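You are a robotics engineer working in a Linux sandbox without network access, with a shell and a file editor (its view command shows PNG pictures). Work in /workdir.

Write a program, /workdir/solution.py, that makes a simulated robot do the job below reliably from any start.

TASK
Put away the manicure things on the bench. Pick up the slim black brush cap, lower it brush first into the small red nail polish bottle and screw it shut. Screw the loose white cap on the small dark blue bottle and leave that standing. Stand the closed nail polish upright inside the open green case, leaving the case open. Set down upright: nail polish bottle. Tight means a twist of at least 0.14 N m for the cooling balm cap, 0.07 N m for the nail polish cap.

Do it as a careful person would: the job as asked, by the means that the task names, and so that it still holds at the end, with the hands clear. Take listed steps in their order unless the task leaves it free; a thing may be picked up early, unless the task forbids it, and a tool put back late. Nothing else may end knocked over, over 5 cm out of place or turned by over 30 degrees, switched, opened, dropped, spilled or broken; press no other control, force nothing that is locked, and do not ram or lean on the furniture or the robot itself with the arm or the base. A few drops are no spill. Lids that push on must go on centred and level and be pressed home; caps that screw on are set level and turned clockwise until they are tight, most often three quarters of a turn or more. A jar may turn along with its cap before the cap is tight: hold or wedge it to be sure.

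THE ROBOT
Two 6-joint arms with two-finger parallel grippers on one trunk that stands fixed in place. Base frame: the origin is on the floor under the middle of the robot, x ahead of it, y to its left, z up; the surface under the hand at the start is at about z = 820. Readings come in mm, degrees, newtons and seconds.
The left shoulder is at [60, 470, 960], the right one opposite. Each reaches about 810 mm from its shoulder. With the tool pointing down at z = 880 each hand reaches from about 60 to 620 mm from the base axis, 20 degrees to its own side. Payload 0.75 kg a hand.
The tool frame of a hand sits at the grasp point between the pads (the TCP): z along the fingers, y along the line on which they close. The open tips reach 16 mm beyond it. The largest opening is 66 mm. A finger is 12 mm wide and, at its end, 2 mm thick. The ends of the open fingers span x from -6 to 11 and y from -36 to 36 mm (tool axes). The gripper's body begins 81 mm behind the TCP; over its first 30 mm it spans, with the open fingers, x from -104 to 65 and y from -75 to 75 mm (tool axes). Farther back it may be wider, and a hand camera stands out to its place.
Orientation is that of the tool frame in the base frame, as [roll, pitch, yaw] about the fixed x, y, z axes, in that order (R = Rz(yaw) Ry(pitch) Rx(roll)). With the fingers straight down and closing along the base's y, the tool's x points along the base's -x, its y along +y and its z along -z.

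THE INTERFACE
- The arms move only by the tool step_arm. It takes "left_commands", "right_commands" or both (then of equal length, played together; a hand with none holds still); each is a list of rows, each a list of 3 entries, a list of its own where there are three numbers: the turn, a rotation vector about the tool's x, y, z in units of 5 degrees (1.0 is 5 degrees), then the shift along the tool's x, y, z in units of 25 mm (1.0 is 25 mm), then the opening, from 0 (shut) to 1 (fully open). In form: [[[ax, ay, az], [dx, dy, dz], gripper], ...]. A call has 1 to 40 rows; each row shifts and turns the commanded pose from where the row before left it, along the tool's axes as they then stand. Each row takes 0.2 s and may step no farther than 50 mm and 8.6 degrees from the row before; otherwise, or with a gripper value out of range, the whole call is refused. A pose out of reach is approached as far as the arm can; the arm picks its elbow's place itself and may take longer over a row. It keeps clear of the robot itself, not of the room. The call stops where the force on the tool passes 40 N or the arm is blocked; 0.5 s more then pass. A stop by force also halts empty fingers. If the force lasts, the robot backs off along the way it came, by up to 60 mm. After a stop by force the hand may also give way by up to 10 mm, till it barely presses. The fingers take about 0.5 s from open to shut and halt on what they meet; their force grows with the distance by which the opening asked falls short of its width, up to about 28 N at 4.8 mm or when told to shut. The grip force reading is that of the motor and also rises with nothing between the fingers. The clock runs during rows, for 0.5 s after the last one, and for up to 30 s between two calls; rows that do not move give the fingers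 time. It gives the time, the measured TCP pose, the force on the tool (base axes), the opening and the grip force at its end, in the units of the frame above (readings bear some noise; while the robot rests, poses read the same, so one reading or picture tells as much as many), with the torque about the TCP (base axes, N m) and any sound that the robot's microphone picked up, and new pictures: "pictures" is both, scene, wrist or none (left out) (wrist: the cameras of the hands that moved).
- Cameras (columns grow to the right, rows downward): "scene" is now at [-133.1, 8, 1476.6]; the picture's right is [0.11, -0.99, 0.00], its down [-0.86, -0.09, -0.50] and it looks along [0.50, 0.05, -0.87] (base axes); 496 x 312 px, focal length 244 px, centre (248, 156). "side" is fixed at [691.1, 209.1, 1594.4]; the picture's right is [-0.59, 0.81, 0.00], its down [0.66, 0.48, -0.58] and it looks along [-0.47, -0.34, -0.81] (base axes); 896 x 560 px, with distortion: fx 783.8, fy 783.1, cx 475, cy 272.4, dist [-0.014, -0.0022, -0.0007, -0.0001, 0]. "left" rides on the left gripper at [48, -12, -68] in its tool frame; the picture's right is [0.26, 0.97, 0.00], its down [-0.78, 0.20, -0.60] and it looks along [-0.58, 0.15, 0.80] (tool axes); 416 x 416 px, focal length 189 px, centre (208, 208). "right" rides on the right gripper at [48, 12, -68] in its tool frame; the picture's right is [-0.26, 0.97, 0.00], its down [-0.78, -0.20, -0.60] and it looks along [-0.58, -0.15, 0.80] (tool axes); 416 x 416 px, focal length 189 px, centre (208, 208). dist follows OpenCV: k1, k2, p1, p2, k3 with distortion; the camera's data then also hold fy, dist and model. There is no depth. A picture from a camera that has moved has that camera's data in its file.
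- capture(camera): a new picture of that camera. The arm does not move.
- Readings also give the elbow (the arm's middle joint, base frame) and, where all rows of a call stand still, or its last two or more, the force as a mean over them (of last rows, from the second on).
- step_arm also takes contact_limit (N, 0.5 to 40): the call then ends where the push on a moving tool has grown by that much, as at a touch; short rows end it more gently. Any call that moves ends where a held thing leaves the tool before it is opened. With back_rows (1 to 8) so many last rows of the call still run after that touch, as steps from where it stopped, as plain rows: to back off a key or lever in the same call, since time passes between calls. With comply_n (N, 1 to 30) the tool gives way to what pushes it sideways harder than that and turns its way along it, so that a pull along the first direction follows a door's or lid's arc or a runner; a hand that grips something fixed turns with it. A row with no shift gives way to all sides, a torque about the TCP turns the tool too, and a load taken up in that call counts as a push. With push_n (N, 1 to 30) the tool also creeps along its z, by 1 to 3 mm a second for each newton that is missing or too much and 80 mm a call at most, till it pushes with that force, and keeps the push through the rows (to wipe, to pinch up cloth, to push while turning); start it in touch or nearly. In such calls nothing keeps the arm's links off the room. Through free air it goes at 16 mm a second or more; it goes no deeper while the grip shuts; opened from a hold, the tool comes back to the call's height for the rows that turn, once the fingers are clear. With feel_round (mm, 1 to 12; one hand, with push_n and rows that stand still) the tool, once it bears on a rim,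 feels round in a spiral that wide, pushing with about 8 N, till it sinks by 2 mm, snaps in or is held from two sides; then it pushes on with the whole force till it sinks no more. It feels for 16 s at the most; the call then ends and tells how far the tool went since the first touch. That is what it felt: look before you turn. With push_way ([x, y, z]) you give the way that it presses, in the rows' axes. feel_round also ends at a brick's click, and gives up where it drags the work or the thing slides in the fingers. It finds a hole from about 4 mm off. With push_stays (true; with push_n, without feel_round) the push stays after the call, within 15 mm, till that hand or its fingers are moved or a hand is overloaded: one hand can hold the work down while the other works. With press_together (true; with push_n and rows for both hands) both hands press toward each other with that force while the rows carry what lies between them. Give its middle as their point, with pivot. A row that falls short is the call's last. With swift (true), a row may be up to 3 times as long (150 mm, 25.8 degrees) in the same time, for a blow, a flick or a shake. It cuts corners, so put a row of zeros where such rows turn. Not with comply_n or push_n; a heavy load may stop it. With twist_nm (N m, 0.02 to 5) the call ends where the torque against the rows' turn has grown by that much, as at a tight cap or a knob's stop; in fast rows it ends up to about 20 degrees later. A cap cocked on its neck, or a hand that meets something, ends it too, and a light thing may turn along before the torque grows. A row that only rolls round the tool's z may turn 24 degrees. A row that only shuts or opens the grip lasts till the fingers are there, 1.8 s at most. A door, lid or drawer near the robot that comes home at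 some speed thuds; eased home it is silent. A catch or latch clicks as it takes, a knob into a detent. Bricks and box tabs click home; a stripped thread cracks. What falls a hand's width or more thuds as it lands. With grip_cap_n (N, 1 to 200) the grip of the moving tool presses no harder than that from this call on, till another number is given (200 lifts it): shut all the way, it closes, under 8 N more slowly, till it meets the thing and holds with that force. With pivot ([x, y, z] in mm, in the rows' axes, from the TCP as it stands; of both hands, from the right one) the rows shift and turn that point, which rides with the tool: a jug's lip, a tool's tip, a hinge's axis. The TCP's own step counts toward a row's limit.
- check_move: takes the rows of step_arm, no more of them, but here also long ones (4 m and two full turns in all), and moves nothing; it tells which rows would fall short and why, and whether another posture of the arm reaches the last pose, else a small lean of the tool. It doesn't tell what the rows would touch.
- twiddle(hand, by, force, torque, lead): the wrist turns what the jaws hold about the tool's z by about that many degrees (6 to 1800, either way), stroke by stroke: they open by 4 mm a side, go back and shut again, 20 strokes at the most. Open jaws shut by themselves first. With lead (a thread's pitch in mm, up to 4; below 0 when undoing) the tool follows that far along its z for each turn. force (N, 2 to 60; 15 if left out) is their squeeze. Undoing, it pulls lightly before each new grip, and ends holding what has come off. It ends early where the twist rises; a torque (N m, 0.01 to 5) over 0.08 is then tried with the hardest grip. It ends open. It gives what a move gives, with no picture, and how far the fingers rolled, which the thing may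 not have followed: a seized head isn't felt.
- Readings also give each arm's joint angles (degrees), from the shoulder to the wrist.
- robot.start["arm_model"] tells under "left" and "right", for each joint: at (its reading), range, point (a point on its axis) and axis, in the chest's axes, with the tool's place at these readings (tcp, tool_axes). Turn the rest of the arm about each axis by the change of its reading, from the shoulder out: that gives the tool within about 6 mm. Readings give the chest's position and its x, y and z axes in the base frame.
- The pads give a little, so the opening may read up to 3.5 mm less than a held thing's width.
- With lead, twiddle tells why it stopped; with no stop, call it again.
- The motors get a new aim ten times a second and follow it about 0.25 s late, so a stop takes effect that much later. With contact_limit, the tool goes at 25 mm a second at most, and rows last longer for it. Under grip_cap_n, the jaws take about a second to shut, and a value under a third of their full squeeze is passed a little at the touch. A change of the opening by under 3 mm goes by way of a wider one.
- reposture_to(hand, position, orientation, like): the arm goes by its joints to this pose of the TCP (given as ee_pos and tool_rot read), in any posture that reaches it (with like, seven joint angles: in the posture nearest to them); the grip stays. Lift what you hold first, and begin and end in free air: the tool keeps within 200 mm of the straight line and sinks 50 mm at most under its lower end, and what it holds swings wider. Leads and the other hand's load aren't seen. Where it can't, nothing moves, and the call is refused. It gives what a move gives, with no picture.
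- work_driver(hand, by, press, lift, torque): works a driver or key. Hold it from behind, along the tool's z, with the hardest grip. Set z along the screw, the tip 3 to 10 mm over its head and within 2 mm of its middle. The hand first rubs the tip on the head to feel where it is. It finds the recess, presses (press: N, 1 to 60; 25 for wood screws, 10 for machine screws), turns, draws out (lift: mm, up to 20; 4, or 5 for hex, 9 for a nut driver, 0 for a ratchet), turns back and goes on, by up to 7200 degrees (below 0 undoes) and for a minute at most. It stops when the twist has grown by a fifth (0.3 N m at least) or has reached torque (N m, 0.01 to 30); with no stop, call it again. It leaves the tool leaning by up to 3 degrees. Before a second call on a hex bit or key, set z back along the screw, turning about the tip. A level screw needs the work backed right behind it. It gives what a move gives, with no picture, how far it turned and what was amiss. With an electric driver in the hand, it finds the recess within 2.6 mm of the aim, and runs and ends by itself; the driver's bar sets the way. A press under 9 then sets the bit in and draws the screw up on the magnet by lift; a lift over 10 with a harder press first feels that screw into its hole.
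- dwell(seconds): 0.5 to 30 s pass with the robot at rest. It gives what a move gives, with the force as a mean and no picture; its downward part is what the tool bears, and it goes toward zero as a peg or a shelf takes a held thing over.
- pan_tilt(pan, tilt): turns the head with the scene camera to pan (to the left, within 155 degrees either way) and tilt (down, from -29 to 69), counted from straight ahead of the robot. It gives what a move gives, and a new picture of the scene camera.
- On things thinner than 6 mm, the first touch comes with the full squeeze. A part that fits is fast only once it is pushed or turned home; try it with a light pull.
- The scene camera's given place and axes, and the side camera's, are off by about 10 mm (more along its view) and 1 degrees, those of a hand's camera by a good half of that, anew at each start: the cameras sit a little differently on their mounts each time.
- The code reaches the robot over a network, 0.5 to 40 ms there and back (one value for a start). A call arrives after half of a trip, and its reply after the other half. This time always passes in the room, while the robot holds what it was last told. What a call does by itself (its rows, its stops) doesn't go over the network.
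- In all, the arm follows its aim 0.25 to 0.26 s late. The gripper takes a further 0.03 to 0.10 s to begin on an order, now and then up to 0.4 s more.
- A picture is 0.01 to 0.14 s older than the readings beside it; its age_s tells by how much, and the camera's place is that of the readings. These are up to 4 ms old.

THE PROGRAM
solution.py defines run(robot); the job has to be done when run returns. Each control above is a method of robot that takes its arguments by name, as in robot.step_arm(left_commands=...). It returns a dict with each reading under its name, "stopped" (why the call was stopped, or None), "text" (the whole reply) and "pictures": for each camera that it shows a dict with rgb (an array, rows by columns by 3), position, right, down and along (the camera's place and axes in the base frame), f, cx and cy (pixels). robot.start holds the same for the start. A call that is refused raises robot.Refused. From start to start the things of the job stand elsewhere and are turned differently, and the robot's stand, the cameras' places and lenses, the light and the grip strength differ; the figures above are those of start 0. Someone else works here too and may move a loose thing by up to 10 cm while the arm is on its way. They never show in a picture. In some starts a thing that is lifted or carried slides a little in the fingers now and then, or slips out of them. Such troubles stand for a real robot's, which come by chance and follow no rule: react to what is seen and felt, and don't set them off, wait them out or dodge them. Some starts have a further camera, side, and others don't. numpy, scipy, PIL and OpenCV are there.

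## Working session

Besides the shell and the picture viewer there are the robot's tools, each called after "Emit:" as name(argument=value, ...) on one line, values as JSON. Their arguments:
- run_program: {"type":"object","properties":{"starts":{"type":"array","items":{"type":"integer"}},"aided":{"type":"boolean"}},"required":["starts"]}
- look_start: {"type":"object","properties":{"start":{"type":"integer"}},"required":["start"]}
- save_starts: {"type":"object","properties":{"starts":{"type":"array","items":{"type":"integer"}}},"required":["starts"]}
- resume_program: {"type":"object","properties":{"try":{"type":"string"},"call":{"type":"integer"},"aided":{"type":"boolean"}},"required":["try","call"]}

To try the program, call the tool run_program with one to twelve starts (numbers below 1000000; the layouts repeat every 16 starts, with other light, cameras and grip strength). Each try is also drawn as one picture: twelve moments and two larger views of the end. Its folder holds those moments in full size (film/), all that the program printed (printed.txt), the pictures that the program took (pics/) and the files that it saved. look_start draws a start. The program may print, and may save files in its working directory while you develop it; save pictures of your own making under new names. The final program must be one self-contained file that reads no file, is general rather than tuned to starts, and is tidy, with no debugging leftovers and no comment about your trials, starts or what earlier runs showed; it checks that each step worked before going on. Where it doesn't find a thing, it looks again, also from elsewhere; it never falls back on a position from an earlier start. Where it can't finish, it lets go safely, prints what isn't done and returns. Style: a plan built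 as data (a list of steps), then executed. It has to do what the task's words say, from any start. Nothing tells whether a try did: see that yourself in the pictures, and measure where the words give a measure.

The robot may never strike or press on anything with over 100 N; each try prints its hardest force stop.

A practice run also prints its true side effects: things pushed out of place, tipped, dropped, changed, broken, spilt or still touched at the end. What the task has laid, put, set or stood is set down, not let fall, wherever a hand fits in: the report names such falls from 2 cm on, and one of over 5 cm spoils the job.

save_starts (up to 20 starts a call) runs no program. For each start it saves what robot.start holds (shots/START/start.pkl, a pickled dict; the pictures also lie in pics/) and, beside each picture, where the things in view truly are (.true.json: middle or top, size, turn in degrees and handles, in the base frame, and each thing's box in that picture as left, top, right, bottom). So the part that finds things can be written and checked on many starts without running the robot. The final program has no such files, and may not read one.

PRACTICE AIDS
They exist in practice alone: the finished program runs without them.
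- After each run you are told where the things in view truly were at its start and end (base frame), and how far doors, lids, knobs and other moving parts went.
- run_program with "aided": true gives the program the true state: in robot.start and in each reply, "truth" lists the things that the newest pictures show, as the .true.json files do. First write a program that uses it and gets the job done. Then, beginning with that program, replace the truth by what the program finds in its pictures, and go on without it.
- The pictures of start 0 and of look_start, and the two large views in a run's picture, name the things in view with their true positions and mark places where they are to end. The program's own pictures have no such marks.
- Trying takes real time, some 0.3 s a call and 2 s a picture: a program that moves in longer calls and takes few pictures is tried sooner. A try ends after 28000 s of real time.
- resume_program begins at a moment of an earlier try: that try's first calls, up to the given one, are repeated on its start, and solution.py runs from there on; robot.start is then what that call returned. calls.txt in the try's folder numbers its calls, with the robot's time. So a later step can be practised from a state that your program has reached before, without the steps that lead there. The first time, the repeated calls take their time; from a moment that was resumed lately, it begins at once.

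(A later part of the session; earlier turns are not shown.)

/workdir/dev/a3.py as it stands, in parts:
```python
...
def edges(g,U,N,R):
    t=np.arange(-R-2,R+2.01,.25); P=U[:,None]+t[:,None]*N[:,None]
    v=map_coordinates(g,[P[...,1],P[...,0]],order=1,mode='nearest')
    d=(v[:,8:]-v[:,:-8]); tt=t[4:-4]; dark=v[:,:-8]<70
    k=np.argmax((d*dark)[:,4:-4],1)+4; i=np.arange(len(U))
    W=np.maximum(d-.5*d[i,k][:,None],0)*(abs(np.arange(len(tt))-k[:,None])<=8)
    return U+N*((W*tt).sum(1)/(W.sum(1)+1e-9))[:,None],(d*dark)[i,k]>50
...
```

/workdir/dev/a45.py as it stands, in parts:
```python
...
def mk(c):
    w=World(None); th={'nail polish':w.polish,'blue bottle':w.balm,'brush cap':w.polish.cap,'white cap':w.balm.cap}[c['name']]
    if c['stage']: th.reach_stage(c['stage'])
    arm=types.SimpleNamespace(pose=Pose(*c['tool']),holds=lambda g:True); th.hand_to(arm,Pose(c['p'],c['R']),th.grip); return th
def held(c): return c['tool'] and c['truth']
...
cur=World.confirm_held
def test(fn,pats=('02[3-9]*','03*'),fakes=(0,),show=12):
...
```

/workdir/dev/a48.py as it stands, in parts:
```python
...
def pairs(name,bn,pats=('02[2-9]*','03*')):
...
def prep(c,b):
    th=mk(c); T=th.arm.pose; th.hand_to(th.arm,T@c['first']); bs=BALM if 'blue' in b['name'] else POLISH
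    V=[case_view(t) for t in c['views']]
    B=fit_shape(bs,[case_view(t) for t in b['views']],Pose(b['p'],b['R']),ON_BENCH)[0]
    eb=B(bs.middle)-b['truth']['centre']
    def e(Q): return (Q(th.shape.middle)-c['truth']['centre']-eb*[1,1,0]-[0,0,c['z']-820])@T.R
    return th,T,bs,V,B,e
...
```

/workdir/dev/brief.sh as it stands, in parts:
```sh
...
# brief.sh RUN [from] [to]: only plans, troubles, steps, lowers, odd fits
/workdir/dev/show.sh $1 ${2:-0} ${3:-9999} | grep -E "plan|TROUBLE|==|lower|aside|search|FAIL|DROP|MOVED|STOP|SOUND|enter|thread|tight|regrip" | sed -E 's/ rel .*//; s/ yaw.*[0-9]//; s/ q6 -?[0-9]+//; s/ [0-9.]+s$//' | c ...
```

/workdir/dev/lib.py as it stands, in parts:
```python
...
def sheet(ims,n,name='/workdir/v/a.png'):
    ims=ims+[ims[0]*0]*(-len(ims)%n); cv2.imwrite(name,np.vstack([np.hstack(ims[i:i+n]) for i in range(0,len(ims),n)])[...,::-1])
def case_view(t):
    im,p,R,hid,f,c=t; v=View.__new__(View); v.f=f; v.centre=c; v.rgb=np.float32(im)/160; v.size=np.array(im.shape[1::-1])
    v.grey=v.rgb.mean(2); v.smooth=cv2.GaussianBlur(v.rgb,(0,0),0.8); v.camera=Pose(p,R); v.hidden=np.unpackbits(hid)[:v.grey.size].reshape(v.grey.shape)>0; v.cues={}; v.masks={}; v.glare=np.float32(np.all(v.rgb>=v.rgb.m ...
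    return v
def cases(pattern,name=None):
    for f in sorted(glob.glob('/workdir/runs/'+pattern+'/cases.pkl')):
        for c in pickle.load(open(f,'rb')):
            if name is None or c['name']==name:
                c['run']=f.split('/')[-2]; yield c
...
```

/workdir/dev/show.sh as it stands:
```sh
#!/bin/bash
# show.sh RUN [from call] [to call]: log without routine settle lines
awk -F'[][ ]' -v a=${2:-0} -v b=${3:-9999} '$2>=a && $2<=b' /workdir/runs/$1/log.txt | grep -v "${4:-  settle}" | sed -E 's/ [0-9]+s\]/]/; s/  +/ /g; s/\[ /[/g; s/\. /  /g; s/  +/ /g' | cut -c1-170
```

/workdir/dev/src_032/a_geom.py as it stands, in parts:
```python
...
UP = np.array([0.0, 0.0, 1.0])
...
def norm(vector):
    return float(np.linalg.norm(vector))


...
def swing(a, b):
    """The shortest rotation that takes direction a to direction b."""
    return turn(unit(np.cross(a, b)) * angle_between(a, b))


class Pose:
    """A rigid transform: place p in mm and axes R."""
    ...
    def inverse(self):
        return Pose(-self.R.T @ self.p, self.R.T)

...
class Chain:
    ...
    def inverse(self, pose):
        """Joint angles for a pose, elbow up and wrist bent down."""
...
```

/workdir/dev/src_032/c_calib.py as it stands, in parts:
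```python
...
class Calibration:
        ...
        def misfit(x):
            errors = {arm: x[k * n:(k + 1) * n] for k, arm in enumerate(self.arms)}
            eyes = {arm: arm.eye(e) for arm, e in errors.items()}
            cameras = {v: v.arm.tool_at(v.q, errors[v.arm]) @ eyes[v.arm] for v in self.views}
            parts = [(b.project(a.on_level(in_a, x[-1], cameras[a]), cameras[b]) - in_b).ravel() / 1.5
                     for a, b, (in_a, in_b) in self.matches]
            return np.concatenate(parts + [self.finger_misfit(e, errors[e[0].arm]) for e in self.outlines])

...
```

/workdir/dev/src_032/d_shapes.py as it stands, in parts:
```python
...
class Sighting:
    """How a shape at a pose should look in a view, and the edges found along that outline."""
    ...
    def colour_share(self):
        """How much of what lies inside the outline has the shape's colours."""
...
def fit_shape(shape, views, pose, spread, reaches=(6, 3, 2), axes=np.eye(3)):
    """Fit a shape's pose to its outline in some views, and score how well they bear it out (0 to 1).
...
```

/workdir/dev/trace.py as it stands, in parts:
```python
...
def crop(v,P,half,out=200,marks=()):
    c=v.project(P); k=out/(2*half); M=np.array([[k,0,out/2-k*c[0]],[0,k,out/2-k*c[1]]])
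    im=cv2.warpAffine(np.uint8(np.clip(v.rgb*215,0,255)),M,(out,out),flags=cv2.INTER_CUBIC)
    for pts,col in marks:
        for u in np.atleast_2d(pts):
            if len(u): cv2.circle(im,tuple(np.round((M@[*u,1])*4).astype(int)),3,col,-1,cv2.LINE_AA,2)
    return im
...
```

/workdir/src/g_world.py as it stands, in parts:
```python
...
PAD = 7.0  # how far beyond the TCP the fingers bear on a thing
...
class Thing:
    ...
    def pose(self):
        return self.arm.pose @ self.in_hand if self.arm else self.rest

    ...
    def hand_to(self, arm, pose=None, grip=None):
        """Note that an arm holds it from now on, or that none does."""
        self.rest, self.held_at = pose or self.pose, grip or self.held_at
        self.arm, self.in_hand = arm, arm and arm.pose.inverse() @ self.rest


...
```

Emit:
run_program(starts=[68,69,70,71,72,73,74,75], aided=true)

```text
start 68: the program ran to its end; ended at 411 s after 301 calls; force stops 0; side effects: none; picture: runs/040_start68/film.png
truly, at the start (base frame, mm): nail polish bottle middle [462.0, -155.0, 837.0], turned 57.0 degrees; cooling balm bottle middle [391.0, -80.0, 854.0], turned 12.0 degrees; travel soap case top [395.0, 282.0, 823.0], turned -165.0 degrees; travel soap case lid middle [408.0, 232.0, 887.0], turned to 120.0 degrees (shut 0.0, open 140.0); cooling balm cap middle [390.0, 0.0, 829.0], turned -90.0 degrees; nail polish cap middle [450.0, -200.0, 850.0], turned -90.0 degrees; travel soap case middle [395.0, 282.0, 838.0], turned -165.0 degrees; hand soap pump middle [604.0, 250.0, 975.0], slid to -0.0 (shut 0.0, open 12.0); hand soap bottle middle [615.0, 250.0, 886.0], turned -90.0 degrees; lipstick cap middle [590.0, -270.0, 871.0], turned -90.0 degrees; lipstick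 middle [590.0, -270.0, 853.0], turned -90.0 degrees; makeup sponge middle [605.0, -200.0, 834.0]; wax pot middle [640.0, -72.0, 864.0], turned -110.0 degrees; mouthwash bottle middle [605.0, 370.0, 904.0], turned -90.0 degrees; middle bench drawer middle [510.0, 149.0, 669.0], slid to 0.0 (shut 0.0, open 400.0); nail tip stand middle [690.0, 155.0, 833.0], turned -90.0 degrees
truly, at the end (base frame, mm): nail polish bottle middle [395.0, 284.0, 841.0], turned -148.0 degrees; cooling balm bottle middle [398.0, -78.0, 854.0], turned 133.0 degrees; travel soap case top [395.0, 282.0, 823.0], turned -165.0 degrees; nail polish cap middle [395.0, 284.0, 862.0], turned -71.0 degrees; travel soap case lid middle [409.0, 232.0, 887.0], turned to 120.1 degrees (shut 0.0, open 140.0); travel soap case middle [395.0, 282.0, 838.0], turned -165.0 degrees; mouthwash cap middle [605.0, 370.0, 982.0], turned -90.0 degrees; mouthwash bottle middle [605.0, 370.0, 904.0], turned -90.0 degrees; hand soap pump middle [604.0, 250.0, 975.0], slid to -0.0 (shut 0.0, open 12.0); towel tongs middle [572.0, -455.0, 828.0], turned -90.0 degrees; cooling balm cap middle [398.0, -78.0, 882.0], turned -180.0 degrees; lipstick cap middle [590.0, -270.0, 871.0], turned -90.0 degrees; lipstick middle [590.0, -270.0, 853.0], turned -90.0 degrees; sprung arm of the tongs middle [599.0, -470.0, 828.0], turned to 12.0 degrees (shut 0.0, open 12.0); toothbrush middle [575.0, 534.0, 827.0], turned -86.0 degrees; hand soap bottle middle [615.0, 250.0, 886.0], turned -90.0 degrees
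truly, parts that move: travel soap case lid turns from 0 (shut) to 140 (open) degrees: 120 at the start, 120 to 120.1 on the way, 120.1 at the end; hand soap pump slides from 0 (shut) to 12 (open) mm: -0 at the start, -0 to -0 on the way, -0 at the end; middle bench drawer slides from 0 (shut) to 400 (open) mm: 0 at the start, 0 to 0 on the way, 0 at the end; sprung arm of the tongs turns from 0 (shut) to 12 (open) degrees: 12 at the start, 12 to 12 on the way, 12 at the end; toothbrush key slides from 0 (shut) to 3 (open) mm: -0 at the start, -0 to -0 on the way, -0 at the end; wax warmer dial turns from 0 (shut) to 180 (open) degrees: 0 at the start, 0 to 0 on the way, 0 at the end; right bench drawer slides from 0 (shut) to 400 (open) mm: 0 at the start, 0 to 0 on the way, 0 at the end
The job is done.

start 69: the program ran to its end; ended at 407 s after 320 calls; force stops 0; side effects: none; picture: runs/040_start69/film.png
truly, at the start (base frame, mm): nail polish bottle middle [347.0, -192.0, 837.0], turned -17.0 degrees; cooling balm bottle middle [415.0, -32.0, 854.0], turned -173.0 degrees; travel soap case top [433.0, 166.0, 823.0], turned -99.0 degrees; cooling balm cap middle [340.0, 0.0, 829.0], turned -90.0 degrees; nail polish cap middle [400.0, -200.0, 850.0], turned -90.0 degrees; travel soap case lid middle [484.0, 158.0, 887.0], turned to 120.0 degrees (shut 0.0, open 140.0); travel soap case middle [433.0, 166.0, 838.0], turned -99.0 degrees; hand soap pump middle [554.0, 250.0, 975.0], slid to -0.0 (shut 0.0, open 12.0); hand soap bottle middle [565.0, 250.0, 886.0], turned -90.0 degrees; lipstick cap middle [540.0, -270.0, 871.0], turned -90.0 degrees; makeup sponge middle [555.0, -200.0, 834.0]; lipstick middle [540.0, -270.0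, 853.0], turned -90.0 degrees; wax pot middle [590.0, -72.0, 864.0], turned -110.0 degrees; mouthwash bottle middle [555.0, 370.0, 904.0], turned -90.0 degrees; middle bench drawer middle [460.0, 149.0, 669.0], slid to 0.0 (shut 0.0, open 400.0); nail tip stand middle [640.0, 155.0, 833.0], turned -90.0 degrees
truly, at the end (base frame, mm): nail polish bottle middle [433.0, 166.0, 841.0], turned 15.0 degrees; cooling balm bottle middle [405.0, -42.0, 854.0], turned 45.0 degrees; travel soap case top [433.0, 166.0, 823.0], turned -99.0 degrees; mouthwash cap middle [555.0, 370.0, 982.0], turned -90.0 degrees; mouthwash bottle middle [555.0, 370.0, 904.0], turned -90.0 degrees; hand soap pump middle [554.0, 250.0, 975.0], slid to -0.0 (shut 0.0, open 12.0); nail polish cap middle [433.0, 166.0, 862.0], turned -73.0 degrees; towel tongs middle [522.0, -455.0, 828.0], turned -90.0 degrees; travel soap case middle [433.0, 166.0, 838.0], turned -99.0 degrees; lipstick cap middle [540.0, -270.0, 871.0], turned -90.0 degrees; travel soap case lid middle [485.0, 157.0, 887.0], turned to 120.1 degrees (shut 0.0, open 140.0); hand soap bottle middle [565.0, 250.0, 886.0], turned -90.0 degrees; lipstick middle [540.0, -270.0, 853.0], turned -90.0 degrees; toothbrush middle [525.0, 534.0, 827.0], turned -86.0 degrees; sprung arm of the tongs middle [548.0, -470.0, 828.0], turned to 12.0 degrees (shut 0.0, open 12.0); makeup sponge middle [555.0, -200.0, 834.0]
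truly, parts that move: travel soap case lid turns from 0 (shut) to 140 (open) degrees: 120 at the start, 120 to 120.1 on the way, 120.1 at the end; hand soap pump slides from 0 (shut) to 12 (open) mm: -0 at the start, -0 to -0 on the way, -0 at the end; middle bench drawer slides from 0 (shut) to 400 (open) mm: 0 at the start, 0 to 0 on the way, 0 at the end; sprung arm of the tongs turns from 0 (shut) to 12 (open) degrees: 12 at the start, 12 to 12 on the way, 12 at the end; toothbrush key slides from 0 (shut) to 3 (open) mm: -0 at the start, -0 to -0 on the way, -0 at the end; right bench drawer slides from 0 (shut) to 400 (open) mm: 0 at the start, 0 to 0 on the way, 0 at the end; wax warmer dial turns from 0 (shut) to 180 (open) degrees: 0 at the start, 0 to 0 on the way, 0 at the end
The job is done.

start 70: the program ran to its end; ended at 402 s after 290 calls; force stops 0; side effects: none; picture: runs/040_start70/film.png
truly, at the start (base frame, mm): nail polish bottle middle [339.0, -17.0, 837.0], turned 13.0 degrees; cooling balm bottle middle [538.0, 101.0, 854.0], turned 39.0 degrees; travel soap case top [376.0, 307.0, 823.0], turned -49.0 degrees; nail polish cap middle [400.0, -150.0, 850.0], turned -90.0 degrees; cooling balm cap middle [340.0, 50.0, 829.0], turned -90.0 degrees; lipstick cap middle [540.0, -220.0, 871.0], turned -90.0 degrees; makeup sponge middle [555.0, -150.0, 834.0]; travel soap case lid middle [415.0, 341.0, 887.0], turned to 120.0 degrees (shut 0.0, open 140.0); lipstick middle [540.0, -220.0, 853.0], turned -90.0 degrees; hand soap pump middle [554.0, 300.0, 975.0], slid to -0.0 (shut 0.0, open 12.0); travel soap case middle [376.0, 307.0, 838.0], turned -49.0 degrees; wax pot middle [590.0, -22.0, 864.0],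 turned -110.0 degrees; mouthwash cap middle [555.0, 420.0, 982.0], turned -90.0 degrees; face cream lid middle [680.0, -170.0, 866.0], turned -90.0 degrees; hand soap bottle middle [565.0, 300.0, 886.0], turned -90.0 degrees; face cream jar middle [680.0, -170.0, 844.0], turned -90.0 degrees
truly, at the end (base frame, mm): nail polish bottle middle [375.0, 305.0, 841.0], turned 77.0 degrees; cooling balm bottle middle [524.0, 100.0, 854.0], turned 7.0 degrees; travel soap case top [376.0, 307.0, 823.0], turned -49.0 degrees; nail polish cap middle [375.0, 305.0, 862.0], turned -42.0 degrees; travel soap case lid middle [415.0, 341.0, 887.0], turned to 120.1 degrees (shut 0.0, open 140.0); travel soap case middle [376.0, 307.0, 838.0], turned -49.0 degrees; mouthwash cap middle [555.0, 420.0, 982.0], turned -90.0 degrees; hand soap pump middle [554.0, 300.0, 975.0], slid to -0.0 (shut 0.0, open 12.0); mouthwash bottle middle [555.0, 420.0, 904.0], turned -90.0 degrees; towel tongs middle [522.0, -405.0, 828.0], turned -90.0 degrees; hand soap bottle middle [565.0, 300.0, 886.0], turned -90.0 degrees; sprung arm of the tongs middle [549.0, -420.0, 828.0], turned to 12.0 degrees (shut 0.0, open 12.0); lipstick cap middle [540.0, -220.0, 871.0], turned -90.0 degrees; lipstick middle [540.0, -220.0, 853.0], turned -90.0 degrees; toothbrush middle [525.0, 584.0, 827.0], turned -86.0 degrees; cooling balm cap middle [524.0, 100.0, 882.0], turned -99.0 degrees
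truly, parts that move: travel soap case lid turns from 0 (shut) to 140 (open) degrees: 120 at the start, 120 to 120.1 on the way, 120.1 at the end; hand soap pump slides from 0 (shut) to 12 (open) mm: -0 at the start, -0 to -0 on the way, -0 at the end; sprung arm of the tongs turns from 0 (shut) to 12 (open) degrees: 12 at the start, 12 to 12 on the way, 12 at the end; toothbrush key slides from 0 (shut) to 3 (open) mm: -0 at the start, -0 to -0 on the way, -0 at the end; middle bench drawer slides from 0 (shut) to 400 (open) mm: 0 at the start, 0 to 0 on the way, 0 at the end; wax warmer dial turns from 0 (shut) to 180 (open) degrees: 0 at the start, 0 to 0 on the way, 0 at the end; nail lamp key slides from 0 (shut) to 3 (open) mm: -0 at the start, -0 to -0 on the way, -0 at the end; right bench drawer slides from 0 (shut) to 400 (open) mm: 0 at the start, 0 to 0 on the way, 0 at the end
The job is done.

start 71: the program ran to its end; ended at 386 s after 291 calls; force stops 0; side effects: none; picture: runs/040_start71/film.png
truly, at the start (base frame, mm): nail polish bottle middle [416.0, -96.0, 837.0], turned -74.0 degrees; cooling balm bottle middle [369.0, 121.0, 854.0], turned 98.0 degrees; travel soap case top [393.0, 254.0, 823.0], turned 38.0 degrees; travel soap case lid middle [361.0, 295.0, 887.0], turned to 120.0 degrees (shut 0.0, open 140.0); nail polish cap middle [400.0, -150.0, 850.0], turned -90.0 degrees; hand soap pump middle [554.0, 300.0, 975.0], slid to -0.0 (shut 0.0, open 12.0); cooling balm cap middle [340.0, 50.0, 829.0], turned -90.0 degrees; travel soap case middle [393.0, 254.0, 838.0], turned 38.0 degrees; mouthwash cap middle [555.0, 420.0, 982.0], turned -90.0 degrees; hand soap bottle middle [565.0, 300.0, 886.0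], turned -90.0 degrees; mouthwash bottle middle [555.0, 420.0, 904.0], turned -90.0 degrees; lipstick cap middle [540.0, -220.0, 871.0], turned -90.0 degrees; makeup sponge middle [555.0, -150.0, 834.0]; lipstick middle [540.0, -220.0, 853.0], turned -90.0 degrees; toothbrush key middle [653.0, 335.0, 920.0], slid to -0.0 (shut 0.0, open 3.0); wax pot middle [590.0, -22.0, 864.0], turned -110.0 degrees
truly, at the end (base frame, mm): nail polish bottle middle [395.0, 251.0, 841.0], turned -175.0 degrees; cooling balm bottle middle [370.0, 120.0, 854.0], turned -151.0 degrees; travel soap case top [393.0, 254.0, 823.0], turned 38.0 degrees; travel soap case lid middle [361.0, 294.0, 887.0], turned to 120.1 degrees (shut 0.0, open 140.0); nail polish cap middle [395.0, 251.0, 862.0], turned 35.0 degrees; travel soap case middle [393.0, 254.0, 838.0], turned 38.0 degrees; mouthwash cap middle [555.0, 420.0, 982.0], turned -90.0 degrees; hand soap pump middle [554.0, 300.0, 975.0], slid to -0.0 (shut 0.0, open 12.0); mouthwash bottle middle [555.0, 420.0, 904.0], turned -90.0 degrees; towel tongs middle [522.0, -405.0, 828.0], turned -90.0 degrees; cooling balm cap middle [370.0, 120.0, 882.0], turned -68.0 degrees; hand soap bottle middle [565.0, 300.0, 886.0], turned -90.0 degrees; sprung arm of the tongs middle [549.0, -420.0, 828.0], turned to 12.0 degrees (shut 0.0, open 12.0); lipstick cap middle [540.0, -220.0, 871.0], turned -90.0 degrees; lipstick middle [540.0, -220.0, 853.0], turned -90.0 degrees; toothbrush middle [525.0, 584.0, 827.0], turned -86.0 degrees
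truly, parts that move: travel soap case lid turns from 0 (shut) to 140 (open) degrees: 120 at the start, 120 to 120.1 on the way, 120.1 at the end; hand soap pump slides from 0 (shut) to 12 (open) mm: -0 at the start, -0 to -0 on the way, -0 at the end; toothbrush key slides from 0 (shut) to 3 (open) mm: -0 at the start, -0 to -0 on the way, -0 at the end; sprung arm of the tongs turns from 0 (shut) to 12 (open) degrees: 12 at the start, 12 to 12 on the way, 12 at the end; right bench drawer slides from 0 (shut) to 400 (open) mm: 0 at the start, 0 to 0 on the way, 0 at the end; middle bench drawer slides from 0 (shut) to 400 (open) mm: 0 at the start, 0 to 0 on the way, 0 at the end
The job is done.

start 72: the program ran to its end; ended at 466 s after 337 calls; force stops 0; side effects: none; picture: runs/040_start72/film.png
truly, at the start (base frame, mm): nail polish bottle middle [448.0, -132.0, 837.0], turned -64.0 degrees; cooling balm bottle middle [385.0, -86.0, 854.0], turned -59.0 degrees; travel soap case top [372.0, 301.0, 823.0], turned -117.0 degrees; nail polish cap middle [400.0, -200.0, 850.0], turned -90.0 degrees; cooling balm cap middle [340.0, 0.0, 829.0], turned -90.0 degrees; lipstick cap middle [540.0, -270.0, 871.0], turned -90.0 degrees; travel soap case lid middle [418.0, 278.0, 887.0], turned to 120.0 degrees (shut 0.0, open 140.0); makeup sponge middle [555.0, -200.0, 834.0]; lipstick middle [540.0, -270.0, 853.0], turned -90.0 degrees; travel soap case middle [372.0, 301.0, 838.0], turned -117.0 degrees; hand soap pump middle [554.0, 250.0, 975.0], slid to -0.0 (shut 0.0, open 12.0); wax pot middle [590.0, -72.0, 864.0], turned -110.0 degrees; hand soap bottle middle [565.0, 250.0, 886.0], turned -90.0 degrees; face cream lid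 middle [680.0, -220.0, 866.0], turned -90.0 degrees; mouthwash cap middle [555.0, 370.0, 982.0], turned -90.0 degrees; face cream jar middle [680.0, -220.0, 844.0], turned -90.0 degrees
truly, at the end (base frame, mm): nail polish bottle middle [374.0, 301.0, 841.0], turned -26.0 degrees; cooling balm bottle middle [388.0, -85.0, 854.0], turned 93.0 degrees; travel soap case top [373.0, 301.0, 823.0], turned -117.0 degrees; nail polish cap middle [374.0, 301.0, 862.0], turned -23.0 degrees; travel soap case lid middle [419.0, 277.0, 887.0], turned to 120.1 degrees (shut 0.0, open 140.0); travel soap case middle [373.0, 301.0, 838.0], turned -117.0 degrees; mouthwash cap middle [555.0, 370.0, 982.0], turned -90.0 degrees; mouthwash bottle middle [555.0, 370.0, 904.0], turned -90.0 degrees; hand soap pump middle [554.0, 250.0, 975.0], slid to -0.0 (shut 0.0, open 12.0); towel tongs middle [522.0, -455.0, 828.0], turned -90.0 degrees; lipstick cap middle [540.0, -270.0, 871.0], turned -90.0 degrees; lipstick middle [540.0, -270.0, 853.0], turned -90.0 degrees; sprung arm of the tongs middle [549.0, -470.0, 828.0], turned to 12.0 degrees (shut 0.0, open 12.0); cooling balm cap middle [388.0, -85.0, 882.0], turned 77.0 degrees; hand soap bottle middle [565.0, 250.0, 886.0], turned -90.0 degrees; toothbrush middle [525.0, 534.0, 827.0], turned -86.0 degrees
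truly, parts that move: travel soap case lid turns from 0 (shut) to 140 (open) degrees: 120 at the start, 120 to 120.1 on the way, 120.1 at the end; hand soap pump slides from 0 (shut) to 12 (open) mm: -0 at the start, -0 to -0 on the way, -0 at the end; sprung arm of the tongs turns from 0 (shut) to 12 (open) degrees: 12 at the start, 12 to 12 on the way, 12 at the end; toothbrush key slides from 0 (shut) to 3 (open) mm: -0 at the start, -0 to -0 on the way, -0 at the end; wax warmer dial turns from 0 (shut) to 180 (open) degrees: 0 at the start, 0 to 0 on the way, 0 at the end; right bench drawer slides from 0 (shut) to 400 (open) mm: 0 at the start, 0 to 0 on the way, 0 at the end; middle bench drawer slides from 0 (shut) to 400 (open) mm: 0 at the start, 0 to 0 on the way, 0 at the end
Could not tighten the white cap: the blue bottle can't be made out in the fingers.
The job is done.

start 73: the program ran to its end; ended at 393 s after 294 calls; force stops 0; side effects: none; picture: runs/040_start73/film.png
truly, at the start (base frame, mm): nail polish bottle middle [354.0, -38.0, 837.0], turned -63.0 degrees; cooling balm bottle middle [521.0, 130.0, 854.0], turned 171.0 degrees; travel soap case top [368.0, 236.0, 823.0], turned 113.0 degrees; travel soap case lid middle [320.0, 215.0, 887.0], turned to 120.0 degrees (shut 0.0, open 140.0); travel soap case middle [368.0, 236.0, 838.0], turned 113.0 degrees; cooling balm cap middle [340.0, 50.0, 829.0], turned -90.0 degrees; nail polish cap middle [400.0, -150.0, 850.0], turned -90.0 degrees; hand soap pump middle [554.0, 300.0, 975.0], slid to -0.0 (shut 0.0, open 12.0); hand soap bottle middle [565.0, 300.0, 886.0], turned -90.0 degrees; mouthwash cap middle [555.0, 420.0, 982.0], turned -90.0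 degrees; lipstick cap middle [540.0, -220.0, 871.0], turned -90.0 degrees; gel nail tip middle [640.0, 167.0, 849.0], turned -90.0 degrees; gel nail tip middle [640.0, 186.0, 849.0], turned -90.0 degrees; wax pot middle [590.0, -22.0, 864.0], turned -110.0 degrees; gel nail tip middle [640.0, 205.0, 849.0], turned -90.0 degrees; makeup sponge middle [555.0, -150.0, 834.0]
truly, at the end (base frame, mm): nail polish bottle middle [371.0, 237.0, 841.0], turned -48.0 degrees; cooling balm bottle middle [522.0, 130.0, 854.0], turned -120.0 degrees; travel soap case top [368.0, 236.0, 823.0], turned 113.0 degrees; travel soap case lid middle [320.0, 215.0, 887.0], turned to 120.1 degrees (shut 0.0, open 140.0); nail polish cap middle [371.0, 237.0, 862.0], turned -74.0 degrees; travel soap case middle [368.0, 236.0, 838.0], turned 113.0 degrees; mouthwash cap middle [555.0, 420.0, 982.0], turned -90.0 degrees; hand soap pump middle [554.0, 300.0, 975.0], slid to -0.0 (shut 0.0, open 12.0); mouthwash bottle middle [555.0, 420.0, 904.0], turned -90.0 degrees; towel tongs middle [522.0, -405.0, 828.0], turned -90.0 degrees; hand soap bottle middle [565.0, 300.0, 886.0], turned -90.0 degrees; sprung arm of the tongs middle [549.0, -420.0, 828.0], turned to 12.0 degrees (shut 0.0, open 12.0); lipstick cap middle [540.0, -220.0, 871.0], turned -90.0 degrees; lipstick middle [540.0, -220.0, 853.0], turned -90.0 degrees; cooling balm cap middle [522.0, 130.0, 882.0], turned -80.0 degrees; toothbrush middle [525.0, 584.0, 827.0], turned -86.0 degrees
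truly, parts that move: travel soap case lid turns from 0 (shut) to 140 (open) degrees: 120 at the start, 120 to 120.1 on the way, 120.1 at the end; hand soap pump slides from 0 (shut) to 12 (open) mm: -0 at the start, -0 to -0 on the way, -0 at the end; sprung arm of the tongs turns from 0 (shut) to 12 (open) degrees: 12 at the start, 12 to 12 on the way, 12 at the end; toothbrush key slides from 0 (shut) to 3 (open) mm: -0 at the start, -0 to -0 on the way, -0 at the end; right bench drawer slides from 0 (shut) to 400 (open) mm: 0 at the start, 0 to 0 on the way, 0 at the end; middle bench drawer slides from 0 (shut) to 400 (open) mm: 0 at the start, 0 to 0 on the way, 0 at the end; wax warmer dial turns from 0 (shut) to 180 (open) degrees: 0 at the start, 0 to 0 on the way, 0 at the end
The job is done.

start 74: the program ran to its end; ended at 440 s after 336 calls; force stops 0; side effects: none; picture: runs/040_start74/film.png
truly, at the start (base frame, mm): nail polish bottle middle [456.0, -208.0, 837.0], turned -121.0 degrees; cooling balm bottle middle [338.0, 62.0, 854.0], turned -95.0 degrees; travel soap case top [321.0, 280.0, 823.0], turned -39.0 degrees; travel soap case lid middle [354.0, 320.0, 887.0], turned to 120.0 degrees (shut 0.0, open 140.0); nail polish cap middle [400.0, -200.0, 850.0], turned -90.0 degrees; hand soap pump middle [554.0, 250.0, 975.0], slid to -0.0 (shut 0.0, open 12.0); travel soap case middle [321.0, 280.0, 838.0], turned -39.0 degrees; cooling balm cap middle [340.0, 0.0, 829.0], turned -90.0 degrees; mouthwash cap middle [555.0, 370.0, 982.0], turned -90.0 degrees; hand soap bottle middle [565.0, 250.0, 886.0], turned -90.0 degrees; mouthwash bottle middle [555.0, 370.0, 904.0], turned -90.0 degrees; lipstick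 cap middle [540.0, -270.0, 871.0], turned -90.0 degrees; makeup sponge middle [555.0, -200.0, 834.0]; lipstick middle [540.0, -270.0, 853.0], turned -90.0 degrees; gel nail tip middle [640.0, 193.0, 849.0], turned -90.0 degrees; gel nail tip middle [640.0, 174.0, 849.0], turned -90.0 degrees
truly, at the end (base frame, mm): nail polish bottle middle [320.0, 277.0, 841.0], turned -41.0 degrees; cooling balm bottle middle [339.0, 56.0, 854.0], turned 17.0 degrees; travel soap case top [321.0, 280.0, 823.0], turned -39.0 degrees; travel soap case lid middle [354.0, 320.0, 887.0], turned to 120.1 degrees (shut 0.0, open 140.0); nail polish cap middle [320.0, 277.0, 862.0], turned -40.0 degrees; travel soap case middle [321.0, 280.0, 838.0], turned -39.0 degrees; mouthwash cap middle [555.0, 370.0, 982.0], turned -90.0 degrees; mouthwash bottle middle [555.0, 370.0, 904.0], turned -90.0 degrees; hand soap pump middle [554.0, 250.0, 975.0], slid to -0.0 (shut 0.0, open 12.0); towel tongs middle [522.0, -455.0, 828.0], turned -90.0 degrees; lipstick cap middle [540.0, -270.0, 871.0], turned -90.0 degrees; lipstick middle [540.0, -270.0, 853.0], turned -90.0 degrees; hand soap bottle middle [565.0, 250.0, 886.0], turned -90.0 degrees; sprung arm of the tongs middle [549.0, -470.0, 828.0], turned to 12.0 degrees (shut 0.0, open 12.0); toothbrush middle [525.0, 534.0, 827.0], turned -86.0 degrees; cooling balm cap middle [339.0, 56.0, 882.0], turned 79.0 degrees
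truly, parts that move: travel soap case lid turns from 0 (shut) to 140 (open) degrees: 120 at the start, 120 to 120.1 on the way, 120.1 at the end; hand soap pump slides from 0 (shut) to 12 (open) mm: -0 at the start, -0 to -0 on the way, -0 at the end; sprung arm of the tongs turns from 0 (shut) to 12 (open) degrees: 12 at the start, 12 to 12 on the way, 12 at the end; toothbrush key slides from 0 (shut) to 3 (open) mm: -0 at the start, -0 to -0 on the way, -0 at the end; middle bench drawer slides from 0 (shut) to 400 (open) mm: 0 at the start, 0 to 0 on the way, 0 at the end; right bench drawer slides from 0 (shut) to 400 (open) mm: 0 at the start, 0 to 0 on the way, 0 at the end; straightener arm turns from -9 (shut) to 0 (open) degrees: -9 at the start, -9 to -9 on the way, -9 at the end; wax warmer dial turns from 0 (shut) to 180 (open) degrees: 0 at the start, 0 to 0 on the way, 0 at the end
Could not make room for the nail polish: the nail polish is not as it was.
Could not make room for the nail polish: the nail polish is not as it was.
Could not stand the nail polish in the case: the nail polish did not stay in the fingers.
Could not find the things: a move was stopped in row 3 (left hand): the held thing left the tool; the commanded pose is now the measured one.
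The job is done.

start 75: the program ran to its end; ended at 425 s after 335 calls; force stops 0; side effects: none; picture: runs/040_start75/film.png
truly, at the start (base frame, mm): nail polish bottle middle [451.0, -138.0, 837.0], turned 150.0 degrees; cooling balm bottle middle [520.0, -59.0, 854.0], turned 14.0 degrees; travel soap case top [399.0, 128.0, 823.0], turned -104.0 degrees; nail polish cap middle [450.0, -250.0, 850.0], turned -90.0 degrees; cooling balm cap middle [390.0, -50.0, 829.0], turned -90.0 degrees; travel soap case lid middle [449.0, 115.0, 887.0], turned to 120.0 degrees (shut 0.0, open 140.0); travel soap case middle [399.0, 128.0, 838.0], turned -104.0 degrees; lipstick cap middle [590.0, -320.0, 871.0], turned -90.0 degrees; hand soap pump middle [604.0, 200.0, 975.0], slid to -0.0 (shut 0.0, open 12.0); makeup sponge middle [605.0, -250.0, 834.0]; lipstick middle [590.0, -320.0, 853.0], turned -90.0 degrees; wax pot middle [640.0, -122.0, 864.0], turned -110.0 degrees; hand soap bottle middle [615.0, 200.0, 886.0], turned -90.0 degrees; mouthwash cap middle [605.0, 320.0, 982.0], turned -90.0 degrees
truly, at the end (base frame, mm): nail polish bottle middle [397.0, 128.0, 841.0], turned 109.0 degrees; cooling balm bottle middle [523.0, -57.0, 854.0], turned 61.0 degrees; travel soap case top [399.0, 128.0, 823.0], turned -104.0 degrees; nail polish cap middle [397.0, 128.0, 862.0], turned -131.0 degrees; mouthwash cap middle [605.0, 320.0, 982.0], turned -90.0 degrees; travel soap case middle [399.0, 128.0, 838.0], turned -104.0 degrees; lipstick cap middle [590.0, -320.0, 871.0], turned -90.0 degrees; travel soap case lid middle [449.0, 115.0, 887.0], turned to 120.1 degrees (shut 0.0, open 140.0); mouthwash bottle middle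 [605.0, 320.0, 904.0], turned -90.0 degrees; lipstick middle [590.0, -320.0, 853.0], turned -90.0 degrees; towel tongs middle [572.0, -505.0, 828.0], turned -90.0 degrees; toothbrush middle [575.0, 484.0, 827.0], turned -86.0 degrees; hand soap pump middle [604.0, 200.0, 975.0], slid to -0.0 (shut 0.0, open 12.0); makeup sponge middle [605.0, -250.0, 834.0]; sprung arm of the tongs middle [599.0, -520.0, 828.0], turned to 12.0 degrees (shut 0.0, open 12.0); hand soap bottle middle [615.0, 200.0, 886.0], turned -90.0 degrees
truly, parts that move: travel soap case lid turns from 0 (shut) to 140 (open) degrees: 120 at the start, 120 to 120.1 on the way, 120.1 at the end; hand soap pump slides from 0 (shut) to 12 (open) mm: -0 at the start, -0 to -0 on the way, -0 at the end; sprung arm of the tongs turns from 0 (shut) to 12 (open) degrees: 12 at the start, 12 to 12 on the way, 12 at the end; middle bench drawer slides from 0 (shut) to 400 (open) mm: 0 at the start, 0 to 0 on the way, 0 at the end; toothbrush key slides from 0 (shut) to 3 (open) mm: -0 at the start, -0 to -0 on the way, -0 at the end; right bench drawer slides from 0 (shut) to 400 (open) mm: 0 at the start, 0 to 0 on the way, 0 at the end; straightener arm turns from -9 (shut) to 0 (open) degrees: -9 at the start, -9 to -9 on the way, -9 at the end; wax warmer dial turns from 0 (shut) to 180 (open) degrees: 0 at the start, 0 to 0 on the way, 0 at the end
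The job is done.
```

```bash
cd /workdir; rm -rf dev/src_040; cp -r src dev/src_040; dev/sum.sh '040*' | cut -c1-170; dev/show.sh 040_start72 | grep -B6 -A3 "TROUBLE" | cut -c1-150;  dev/show.sh 040_start74 300 | grep -B4 -A6 "did not stay" | cut -c1-150
```

```text
040_start68 turn 165+15 turn 246+25 | T n13 T24 T n23 T35 | enter TT lower TTTTTT regrip 1 minfit 0.62
040_start69 turn 168+13 turn 247+23 | T n10 T25 T n15 T46 | enter TFFFT lower TFTTTT regrip 1 minfit 0.66
040_start70 turn 168+12 turn 247+23 | T n14 T27 T n16 T45 | enter TT lower TTTTTTT regrip 1 minfit 0.65
040_start71 turn 168+11 turn 246+24 | T n10 T24 T n14 T40 | enter TT lower TTTTTT regrip 2 minfit 0.55
040_start72 turn 166+14 turn 248+22 | T n23 T16 T n23 T44 | enter TT lower TTTTFTT regrip 2 minfit 0.25 [215] the blue bottle can't be made out in th
040_start73 turn 167+12 turn 246+24 | T n8 T24 T n17 T40 | enter TT lower TTTTTTT regrip 1 minfit 0.63
040_start74 turn 164+16 turn 248+22 | T n23 T22 T n28 T33 | enter TT lower TTTTT regrip 1 minfit 0.00 [27] the nail polish is not as it was [29] the nail polish is not as
040_start75 turn 166+14 turn 248+21 | T n14 T23 T n17 T41 | enter TFT lower TTTTTTT regrip 0 minfit 0.56
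[197] fit 0.70 blue bottle [324.5 67.2 89.9] tilt46.5 inhand[-4.9 0.6 -4.5] a4.8 w21.9 | err[-1 0.7 1.2] tilt44 yaw175.0 
[208] grip l [323 57.1 109.7] q6 94 F[6 -5 -1.] w31.3
[209] grip r [322.7 16.4 141.1] q6 -170 F[2 4 -6.] w41.0
[213] fit 0.25 blue bottle [323.1 64.9 92.2] tilt46.8 inhand[2.3 1.1 0.3] a89.5 w31.3 | err[-1.6 -1.7 1.4] tilt45 yaw174.0 FAIL
[213] regrip False
[214] grip r [315.9 -4.1 156.8] q6 -160 F[11 13 -2.] w59.1
[215] TROUBLE tighten the white cap : the blue bottle can't be made out in the fingers
[215] == (from 191) tighten the white cap rel 358 355
[215] meeting [361.5 -13.1 868 ] 0.1s
[216] travel r [289.5 -378.1 200.5] q6 1 F[11 5 2.] w59.1 off [-0.5 1.9 0.5] 0.1s
```

```bash
cd /workdir; dev/show.sh 040_start72 175 262 "  settle\|  travel" | cut -c1-150 | sed -E 's/ q6 -?[0-9]+//; s/blue bottle//'; echo; dev/show.sh 040_start74 270 310 "  settle" | cut -c1-150| sed -E 's/ q6 -?[0-9]+//; s/nail polish//' | head -24; echo; grep -h "pair w\|enter" runs/040_start{69,75}/log.txt | cut -c1-80
```

```text
[176] fit 0.97 white cap [383.9 -89.3 70.9] tilt0.5 inhand[-0.9 0 -0.7] a0.4 w21.9 | err[-1 0.6 -0.4] tilt1 yaw-166.0 
[176] fit 0.72  [383.5 -90.1 0 ] tilt0.0 | err[-0.4 0.9 -0.1] tilt0 yaw-59.0 
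[176] pair w [0.8 -0.5 -3.1] [1.4 -0.4]
[178] enter True b [0 0 0.] at [-0.8 0.9 3.8] r [384 -91 81.2] F[2 2 5.] w21.9
[181] lower True foot 0.1 r [384.7 -89.4 73.7] F[-12 -13 6.] w21.9
[183] == (from 143) put the white cap on the  rel 358 106
[186] twist 326 r [388 -87.5 70.8] F[-6 -8 6.] w21.9 T 0.14
[191] thread True [0.2, 0.57]
[191] == (from 183) screw the white cap on rel 358 354
[191] meeting [323 16.1 965.1] 0.2s
[197] fit 0.70  [324.5 67.2 89.9] tilt46.5 inhand[-4.9 0.6 -4.5] a4.8 w21.9 | err[-1 0.7 1.2] tilt44 yaw175.0 
[208] grip l [323 57.1 109.7] F[6 -5 -1.] w31.3
[209] grip r [322.7 16.4 141.1] F[2 4 -6.] w41.0
[213] fit 0.25  [323.1 64.9 92.2] tilt46.8 inhand[2.3 1.1 0.3] a89.5 w31.3 | err[-1.6 -1.7 1.4] tilt45 yaw174.0 FAIL
[213] regrip False
[214] grip r [315.9 -4.1 156.8] F[11 13 -2.] w59.1
[215] TROUBLE tighten the white cap : the  can't be made out in the fingers
[215] == (from 191) tighten the white cap rel 358 355
[215] meeting [361.5 -13.1 868 ] 0.1s
[220] fit 0.34  [361.3 -11 25.3] tilt40.8 inhand[1.3 1.7 1.1] a85.9 w31.3 | err[-3.1 -1.2 1 ] tilt42 yaw177.0 
[224] grip r [361.1 -56.3 78.5] F[-9 -9 4.] w21.6
[225] grip l [363.2 -17.1 45.5] F[-5 6 3.] w49.3
[229] fit 0.67  [392.2 -100.3 33.8] tilt1.8 inhand[1.8 1.2 -5.5] a1.9 w21.6 | err[-2.8 -0.4 5.7] tilt5 yaw-144.0 
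[235] lower False foot 6.7 r [398.7 -99.6 72.1] F[-3 -2 8.] w21.5
[236] grip r [398.4 -99.6 71 ] F[-5 -5 3.] w40.7
[238] fit 0.93  [396 -102.6 0 ] tilt0.0 | err[0.1 0.4 -0.1] tilt0 yaw-143.0 
[238] == (from 215) right what has fallen rel 358 353
[238] plan  right lean0 h64 18.0 0.0s
[240] fit 0.87  [395.5 -102.1 0 ] tilt0.0 | err[-0.4 0.8 -0.1] tilt0 yaw-143.0 
[245] grip r [395.8 -101.9 69.6] F[6 5 9.] w22.3
[247] meeting [361.1 -34.4 929.5] 0.3s
[251] fit 0.78  [361.9 13.9 63.2] tilt44.8 inhand[-0.3 -0 -1.4] a0.9 w22.3 | err[0.2 1 0.2] tilt45 yaw174.0 
[258] grip l [361.7 3.7 83.1] F[3 -1 6.] w30.6

[278] grip l [315.5 -67.2 59.7] F[-1 0 4.] w14.2
[279] TROUBLE stand the  in the case : the nail polish did not stay in the fingers
[279] == (from 265) stand the  in the case rel 358 298
[280] STOP stopped in row 3 (left hand): the held thing left the tool; the commanded pose is now the measured one
[280] travel l [315.9 -65.4 93 ] F[-0 3 2.] w0.0 off [25.9 -445.4 -107 ] 0.0s
[280] TROUBLE find the things : a move was stopped in row 3 (left hand): the held thing left the tool; the commanded pose is now the measured one
[280] == (from 279) find the things rel 358 298
[282] travel l [289.6 381.4 202.4] F[10 -5 3.] w0.0 off [-0.4 1.4 2.4] 0.1s
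[297] search True 10  [313.8 -66.5 0 ] tilt0.0 | err[1 -0.2 0.8] tilt0 yaw-63.0
[297] search True 10 blue bottle [336.1 58.7 0 ] tilt0.0 | err[0.2 0 -0.1] tilt0 yaw17.0
[297] search True 10 green case [317 282.7 0 ] tilt0.0 | err[-0.8 0 0 ] tilt0 yaw-39.0
[297] == (from 280) find the things rel 358 298
[297] plan  left lean12 h53 18.0 1.0s
[298] travel r [288 -380.8 203 ] F[10 6 4.] w46.2 off [-2 -0.8 3 ] 0.0s
[299] travel l [308.6 -53.8 120.3] F[7 -14 4.] w33.2 off [1 0.3 1.7] 0.0s
[300] fit 1.00  [314.2 -67 0 ] tilt0.0 | err[1.4 -0.7 0.8] tilt0 yaw-63.0 
[304] grip l [313.8 -65.9 58.5] F[-10 20 -0.] w14.4
[308] travel l [313 278.9 126.7] F[0 -2 6.] w14.4 off [-1.4 -2.4 7.2] 0.1s
[309] fit 1.00  [313.3 275.5 68.2] tilt2.1 inhand[0.4 -0 -1.3] a11.5 w14.4 | err[-1.6 -0.6 -0.1] tilt2 yaw-42.0 
[309] fit 0.76 green case [316.8 282.3 0 ] tilt0.0 | err[-1.1 -0.4 0 ] tilt0 yaw-39.0 

[49 65s]   enter True n [0. 0. 0.] at [ 0.1 -0.4  5.5] r [ 346.  -189.2   82.9] 
[147 210s]   pair w [ -0.2  -0.  -24.3] [0. 0.]
[152 213s]   pair w [ 0.2 -0.8 -3.9] [ 0.5 -0.9]
[157 219s]   enter False b [0. 0. 0.] at [  0.9  -0.5 -13.1] r [405.5 -48.2  98.
[159 219s]   pair w [  1.4  -1.  -13.2] [ 1.4 -0.4]
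[163 222s]   pair w [ 1.1  0.1 -2.9] [0.9 0.5]
[166 223s]   pair w [ 1.   0.2 -2.6] [0.9 0.5]
[169 224s]   pair w [ 0.9  0.2 -2.4] [0.9 0.5]
[174 230s]   enter False b [0. 0. 0.] at [-1.5  0.3 -6.7] r [404.2 -50.2  92. ] 
[176 230s]   pair w [-0.9  0.2 -6.5] [-2.2 -0.2]
[190 241s]   pair w [ 1.8 -0.7 -2.9] [ 1.  -1.7]
[199 249s]   pair w [ 2.2 -0.5 -3.1] [ 1.4 -0.4]
[205 252s]   pair w [ 2.1 -0.3 -3.1] [ 1.4 -0.4]
[211 259s]   enter False b [1.1 0.  0. ] at [-0.9  0.8 -5.2] r [405.  -50.2  90.
[213 259s]   pair w [-0.9  1.2 -5.2] [-1.9  1.2]
[216 260s]   pair w [-0.2 -0.4 -3.7] [-0.9 -0.5]
[218 263s]   enter True b [-1.1  0.   0. ] at [-0.3 -0.3  3.6] r [405.5 -47.8  8
[58 71s]   enter True n [0. 0. 0.] at [-0.8 -0.2  6.7] r [ 447.1 -141.9   81.5] 
[163 220s]   pair w [ -0.8  -0.8 -21.5] [-1.7 -1. ]
[169 225s]   pair w [-1.1  0.7 -3.5] [-0.9 -0.5]
[175 229s]   pair w [-1.   0.3 -3.2] [-0.9 -0.5]
[180 234s]   enter False b [0. 0. 0.] at [-4.2  1.1 -9.6] r [ 444.4 -132.6   96.
[182 234s]   pair w [-4.6  1.3 -9.5] [-3.6  0.2]
[187 237s]   pair w [-2.1 -0.2 -1.8] [-1.7 -1. ]
[193 241s]   pair w [-1.2  0.7 -2.4] [-1.4  0.4]
[199 245s]   pair w [-1.8  0.6 -1.5] [-1.4  0.4]
[206 253s]   enter True b [0. 0. 0.] at [-0.7 -0.1  6. ] r [ 445.8 -130.7   82.1
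```

```bash
cd /workdir/dev; cat > a51.py <<'E'
from a45 import *
ims=[]; S_=[]
for pat in ('032*','039*','040*'):
  for c in cases(pat,'blue bottle'):
    if not held(c): continue
    th=mk(c)
    if not th.held_crosswise: continue
    V=[case_view(t) for t in c['views']]; P,s=fit_shape(th.shape,V,th.pose,[3,.7,5,1,5,3],(7,4,2),th.arm.pose.R); S_.append(s)
    if s<0.6 and len(ims)<8:
        print(c['run'],c['n'],'%.2f'%s,['%.2f/%d/%.2f'%((abs(S.misfit(P))<1).mean(),S.tried,S.colour_share()) for S in [Sighting(th.shape,P,v,2) for v in V]])
        for v in V:
            S=Sighting(th.shape,P,v,2); m=abs(S.misfit(P))<1; outl=np.vstack([h[1] for h in S.hulls]); d=norm(P(th.shape.middle)-v.camera.p)
            ims.append(crop(v,P(th.shape.middle),60*189/d,300,[(outl,(0,0,255)),(S.edges[m],(0,255,0)),(S.edges[~m],(255,255,0))]))
print(np.sort(S_)); sheet(ims,4)
E
python3 a51.py
```

```text
032_start49 271 0.52 ['0.61/151/0.83', '0.55/85/0.83']
032_start55 210 0.52 ['0.46/135/0.88', '0.66/160/0.84']
040_start71 217 0.55 ['0.60/112/0.89', '0.67/163/0.84']
040_start72 213 0.24 ['0.18/94/0.57', '0.57/142/0.87']
[0.24 0.35 0.52 0.52 0.55]
```

View /workdir/v/a.png

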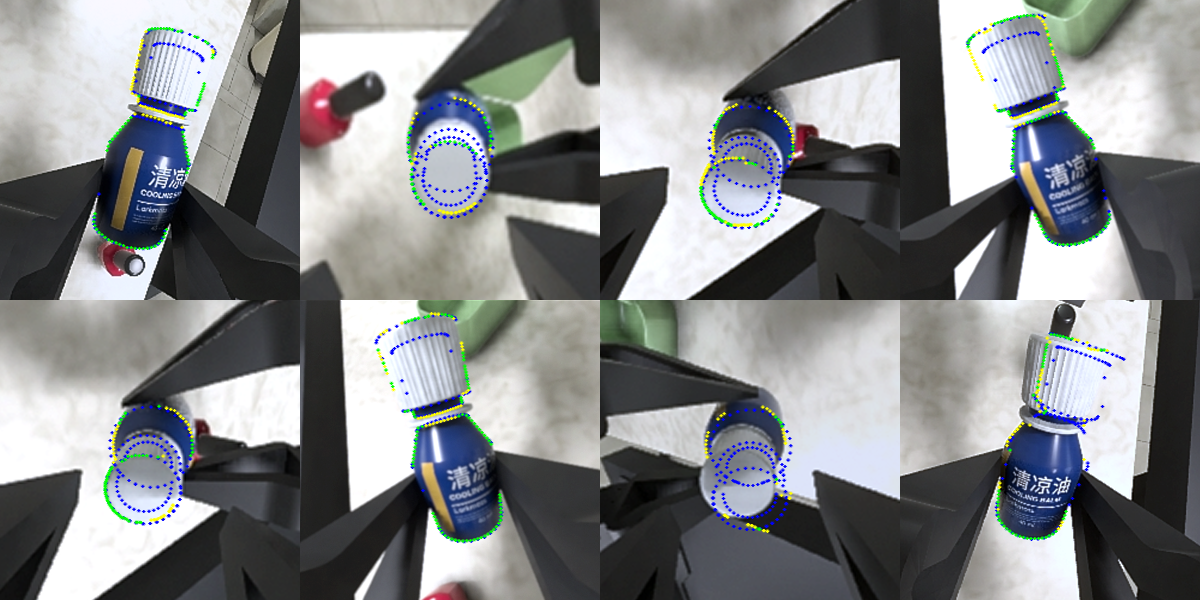

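```bash
cd /workdir/dev; cat > a52.py <<'E'
import a45, a48
from a45 import *
def squared(th):
    held=th.in_hand; h=held.inverse()(UP*PAD)[2]; R=swing(held.R[:,2],held.R[:,2]*[1,0,1])@held.R
    return th.arm.pose@Pose(held(UP*h)*[1,0,1]-R[:,2]*h,R)
def sq(w,th,V): th.hand_to(th.arm,squared(th)); cur(w,th,V)
a45.sq=sq
if __name__=='__main__':
    for fn in ('cur','sq'): test(fn,pats=('02[4-9]*','03*','04*'),show=0)
    for name in ('blue bottle','nail polish'):
      o=[]
      for c in cases('0[34]*',name):
        if held(c) and mk(c).held_crosswise:
            th=mk(c); V=[case_view(t) for t in c['views']]
            o.append([fit_shape(th.shape,V,P,[3,.7,5,1,5,3],(7,4,2),th.arm.pose.R)[1] for P in (th.pose,squared(th))])
      print(name,np.array(o).T)
    for name,bn in (('white cap','blue bottle'),('brush cap','nail polish')):
        o=[]
        for C in a48.pairs(name,bn,('02[4-9]*','03*','04*')):
            for c,b in C[:1]:
                th,T,bs,V,B,e=a48.prep(c,b); o.append([e(th.pose),e(squared(th))])
        o=np.array(o); print(name,len(o),'y mean',o[...,1].mean(0),'sd',o[...,1].std(0))
E
python3 a52.py
```

```text
cur fake 0 n 629 fail 2 bad 39 rms z 1.57 xy 1.49 tilt 1.66
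sq fake 0 n 629 fail 1 bad 32 rms z 1.60 xy 1.46 tilt 1.56
blue bottle [[0.52 0.52 0.59 0.55 0.24 0.35]
 [0.5  0.52 0.6  0.55 0.72 0.68]]
nail polish [[0.64 0.71 0.73 0.83 0.78 0.78 0.81 0.67 0.69 0.59 0.42 0.74 0.54 0.73 0.72 0.56 0.68 0.67 0.9  0.75 0.86 0.81 0.74]
 [0.65 0.72 0.73 0.84 0.79 0.76 0.8  0.67 0.67 0.59 0.43 0.67 0.52 0.73 0.71 0.55 0.68 0.69 0.9  0.76 0.86 0.79 0.75]]
white cap 39 y mean [-0.08 -0.08] sd [0.44 0.44]
brush cap 39 y mean [0.1  0.12] sd [0.46 0.48]
```

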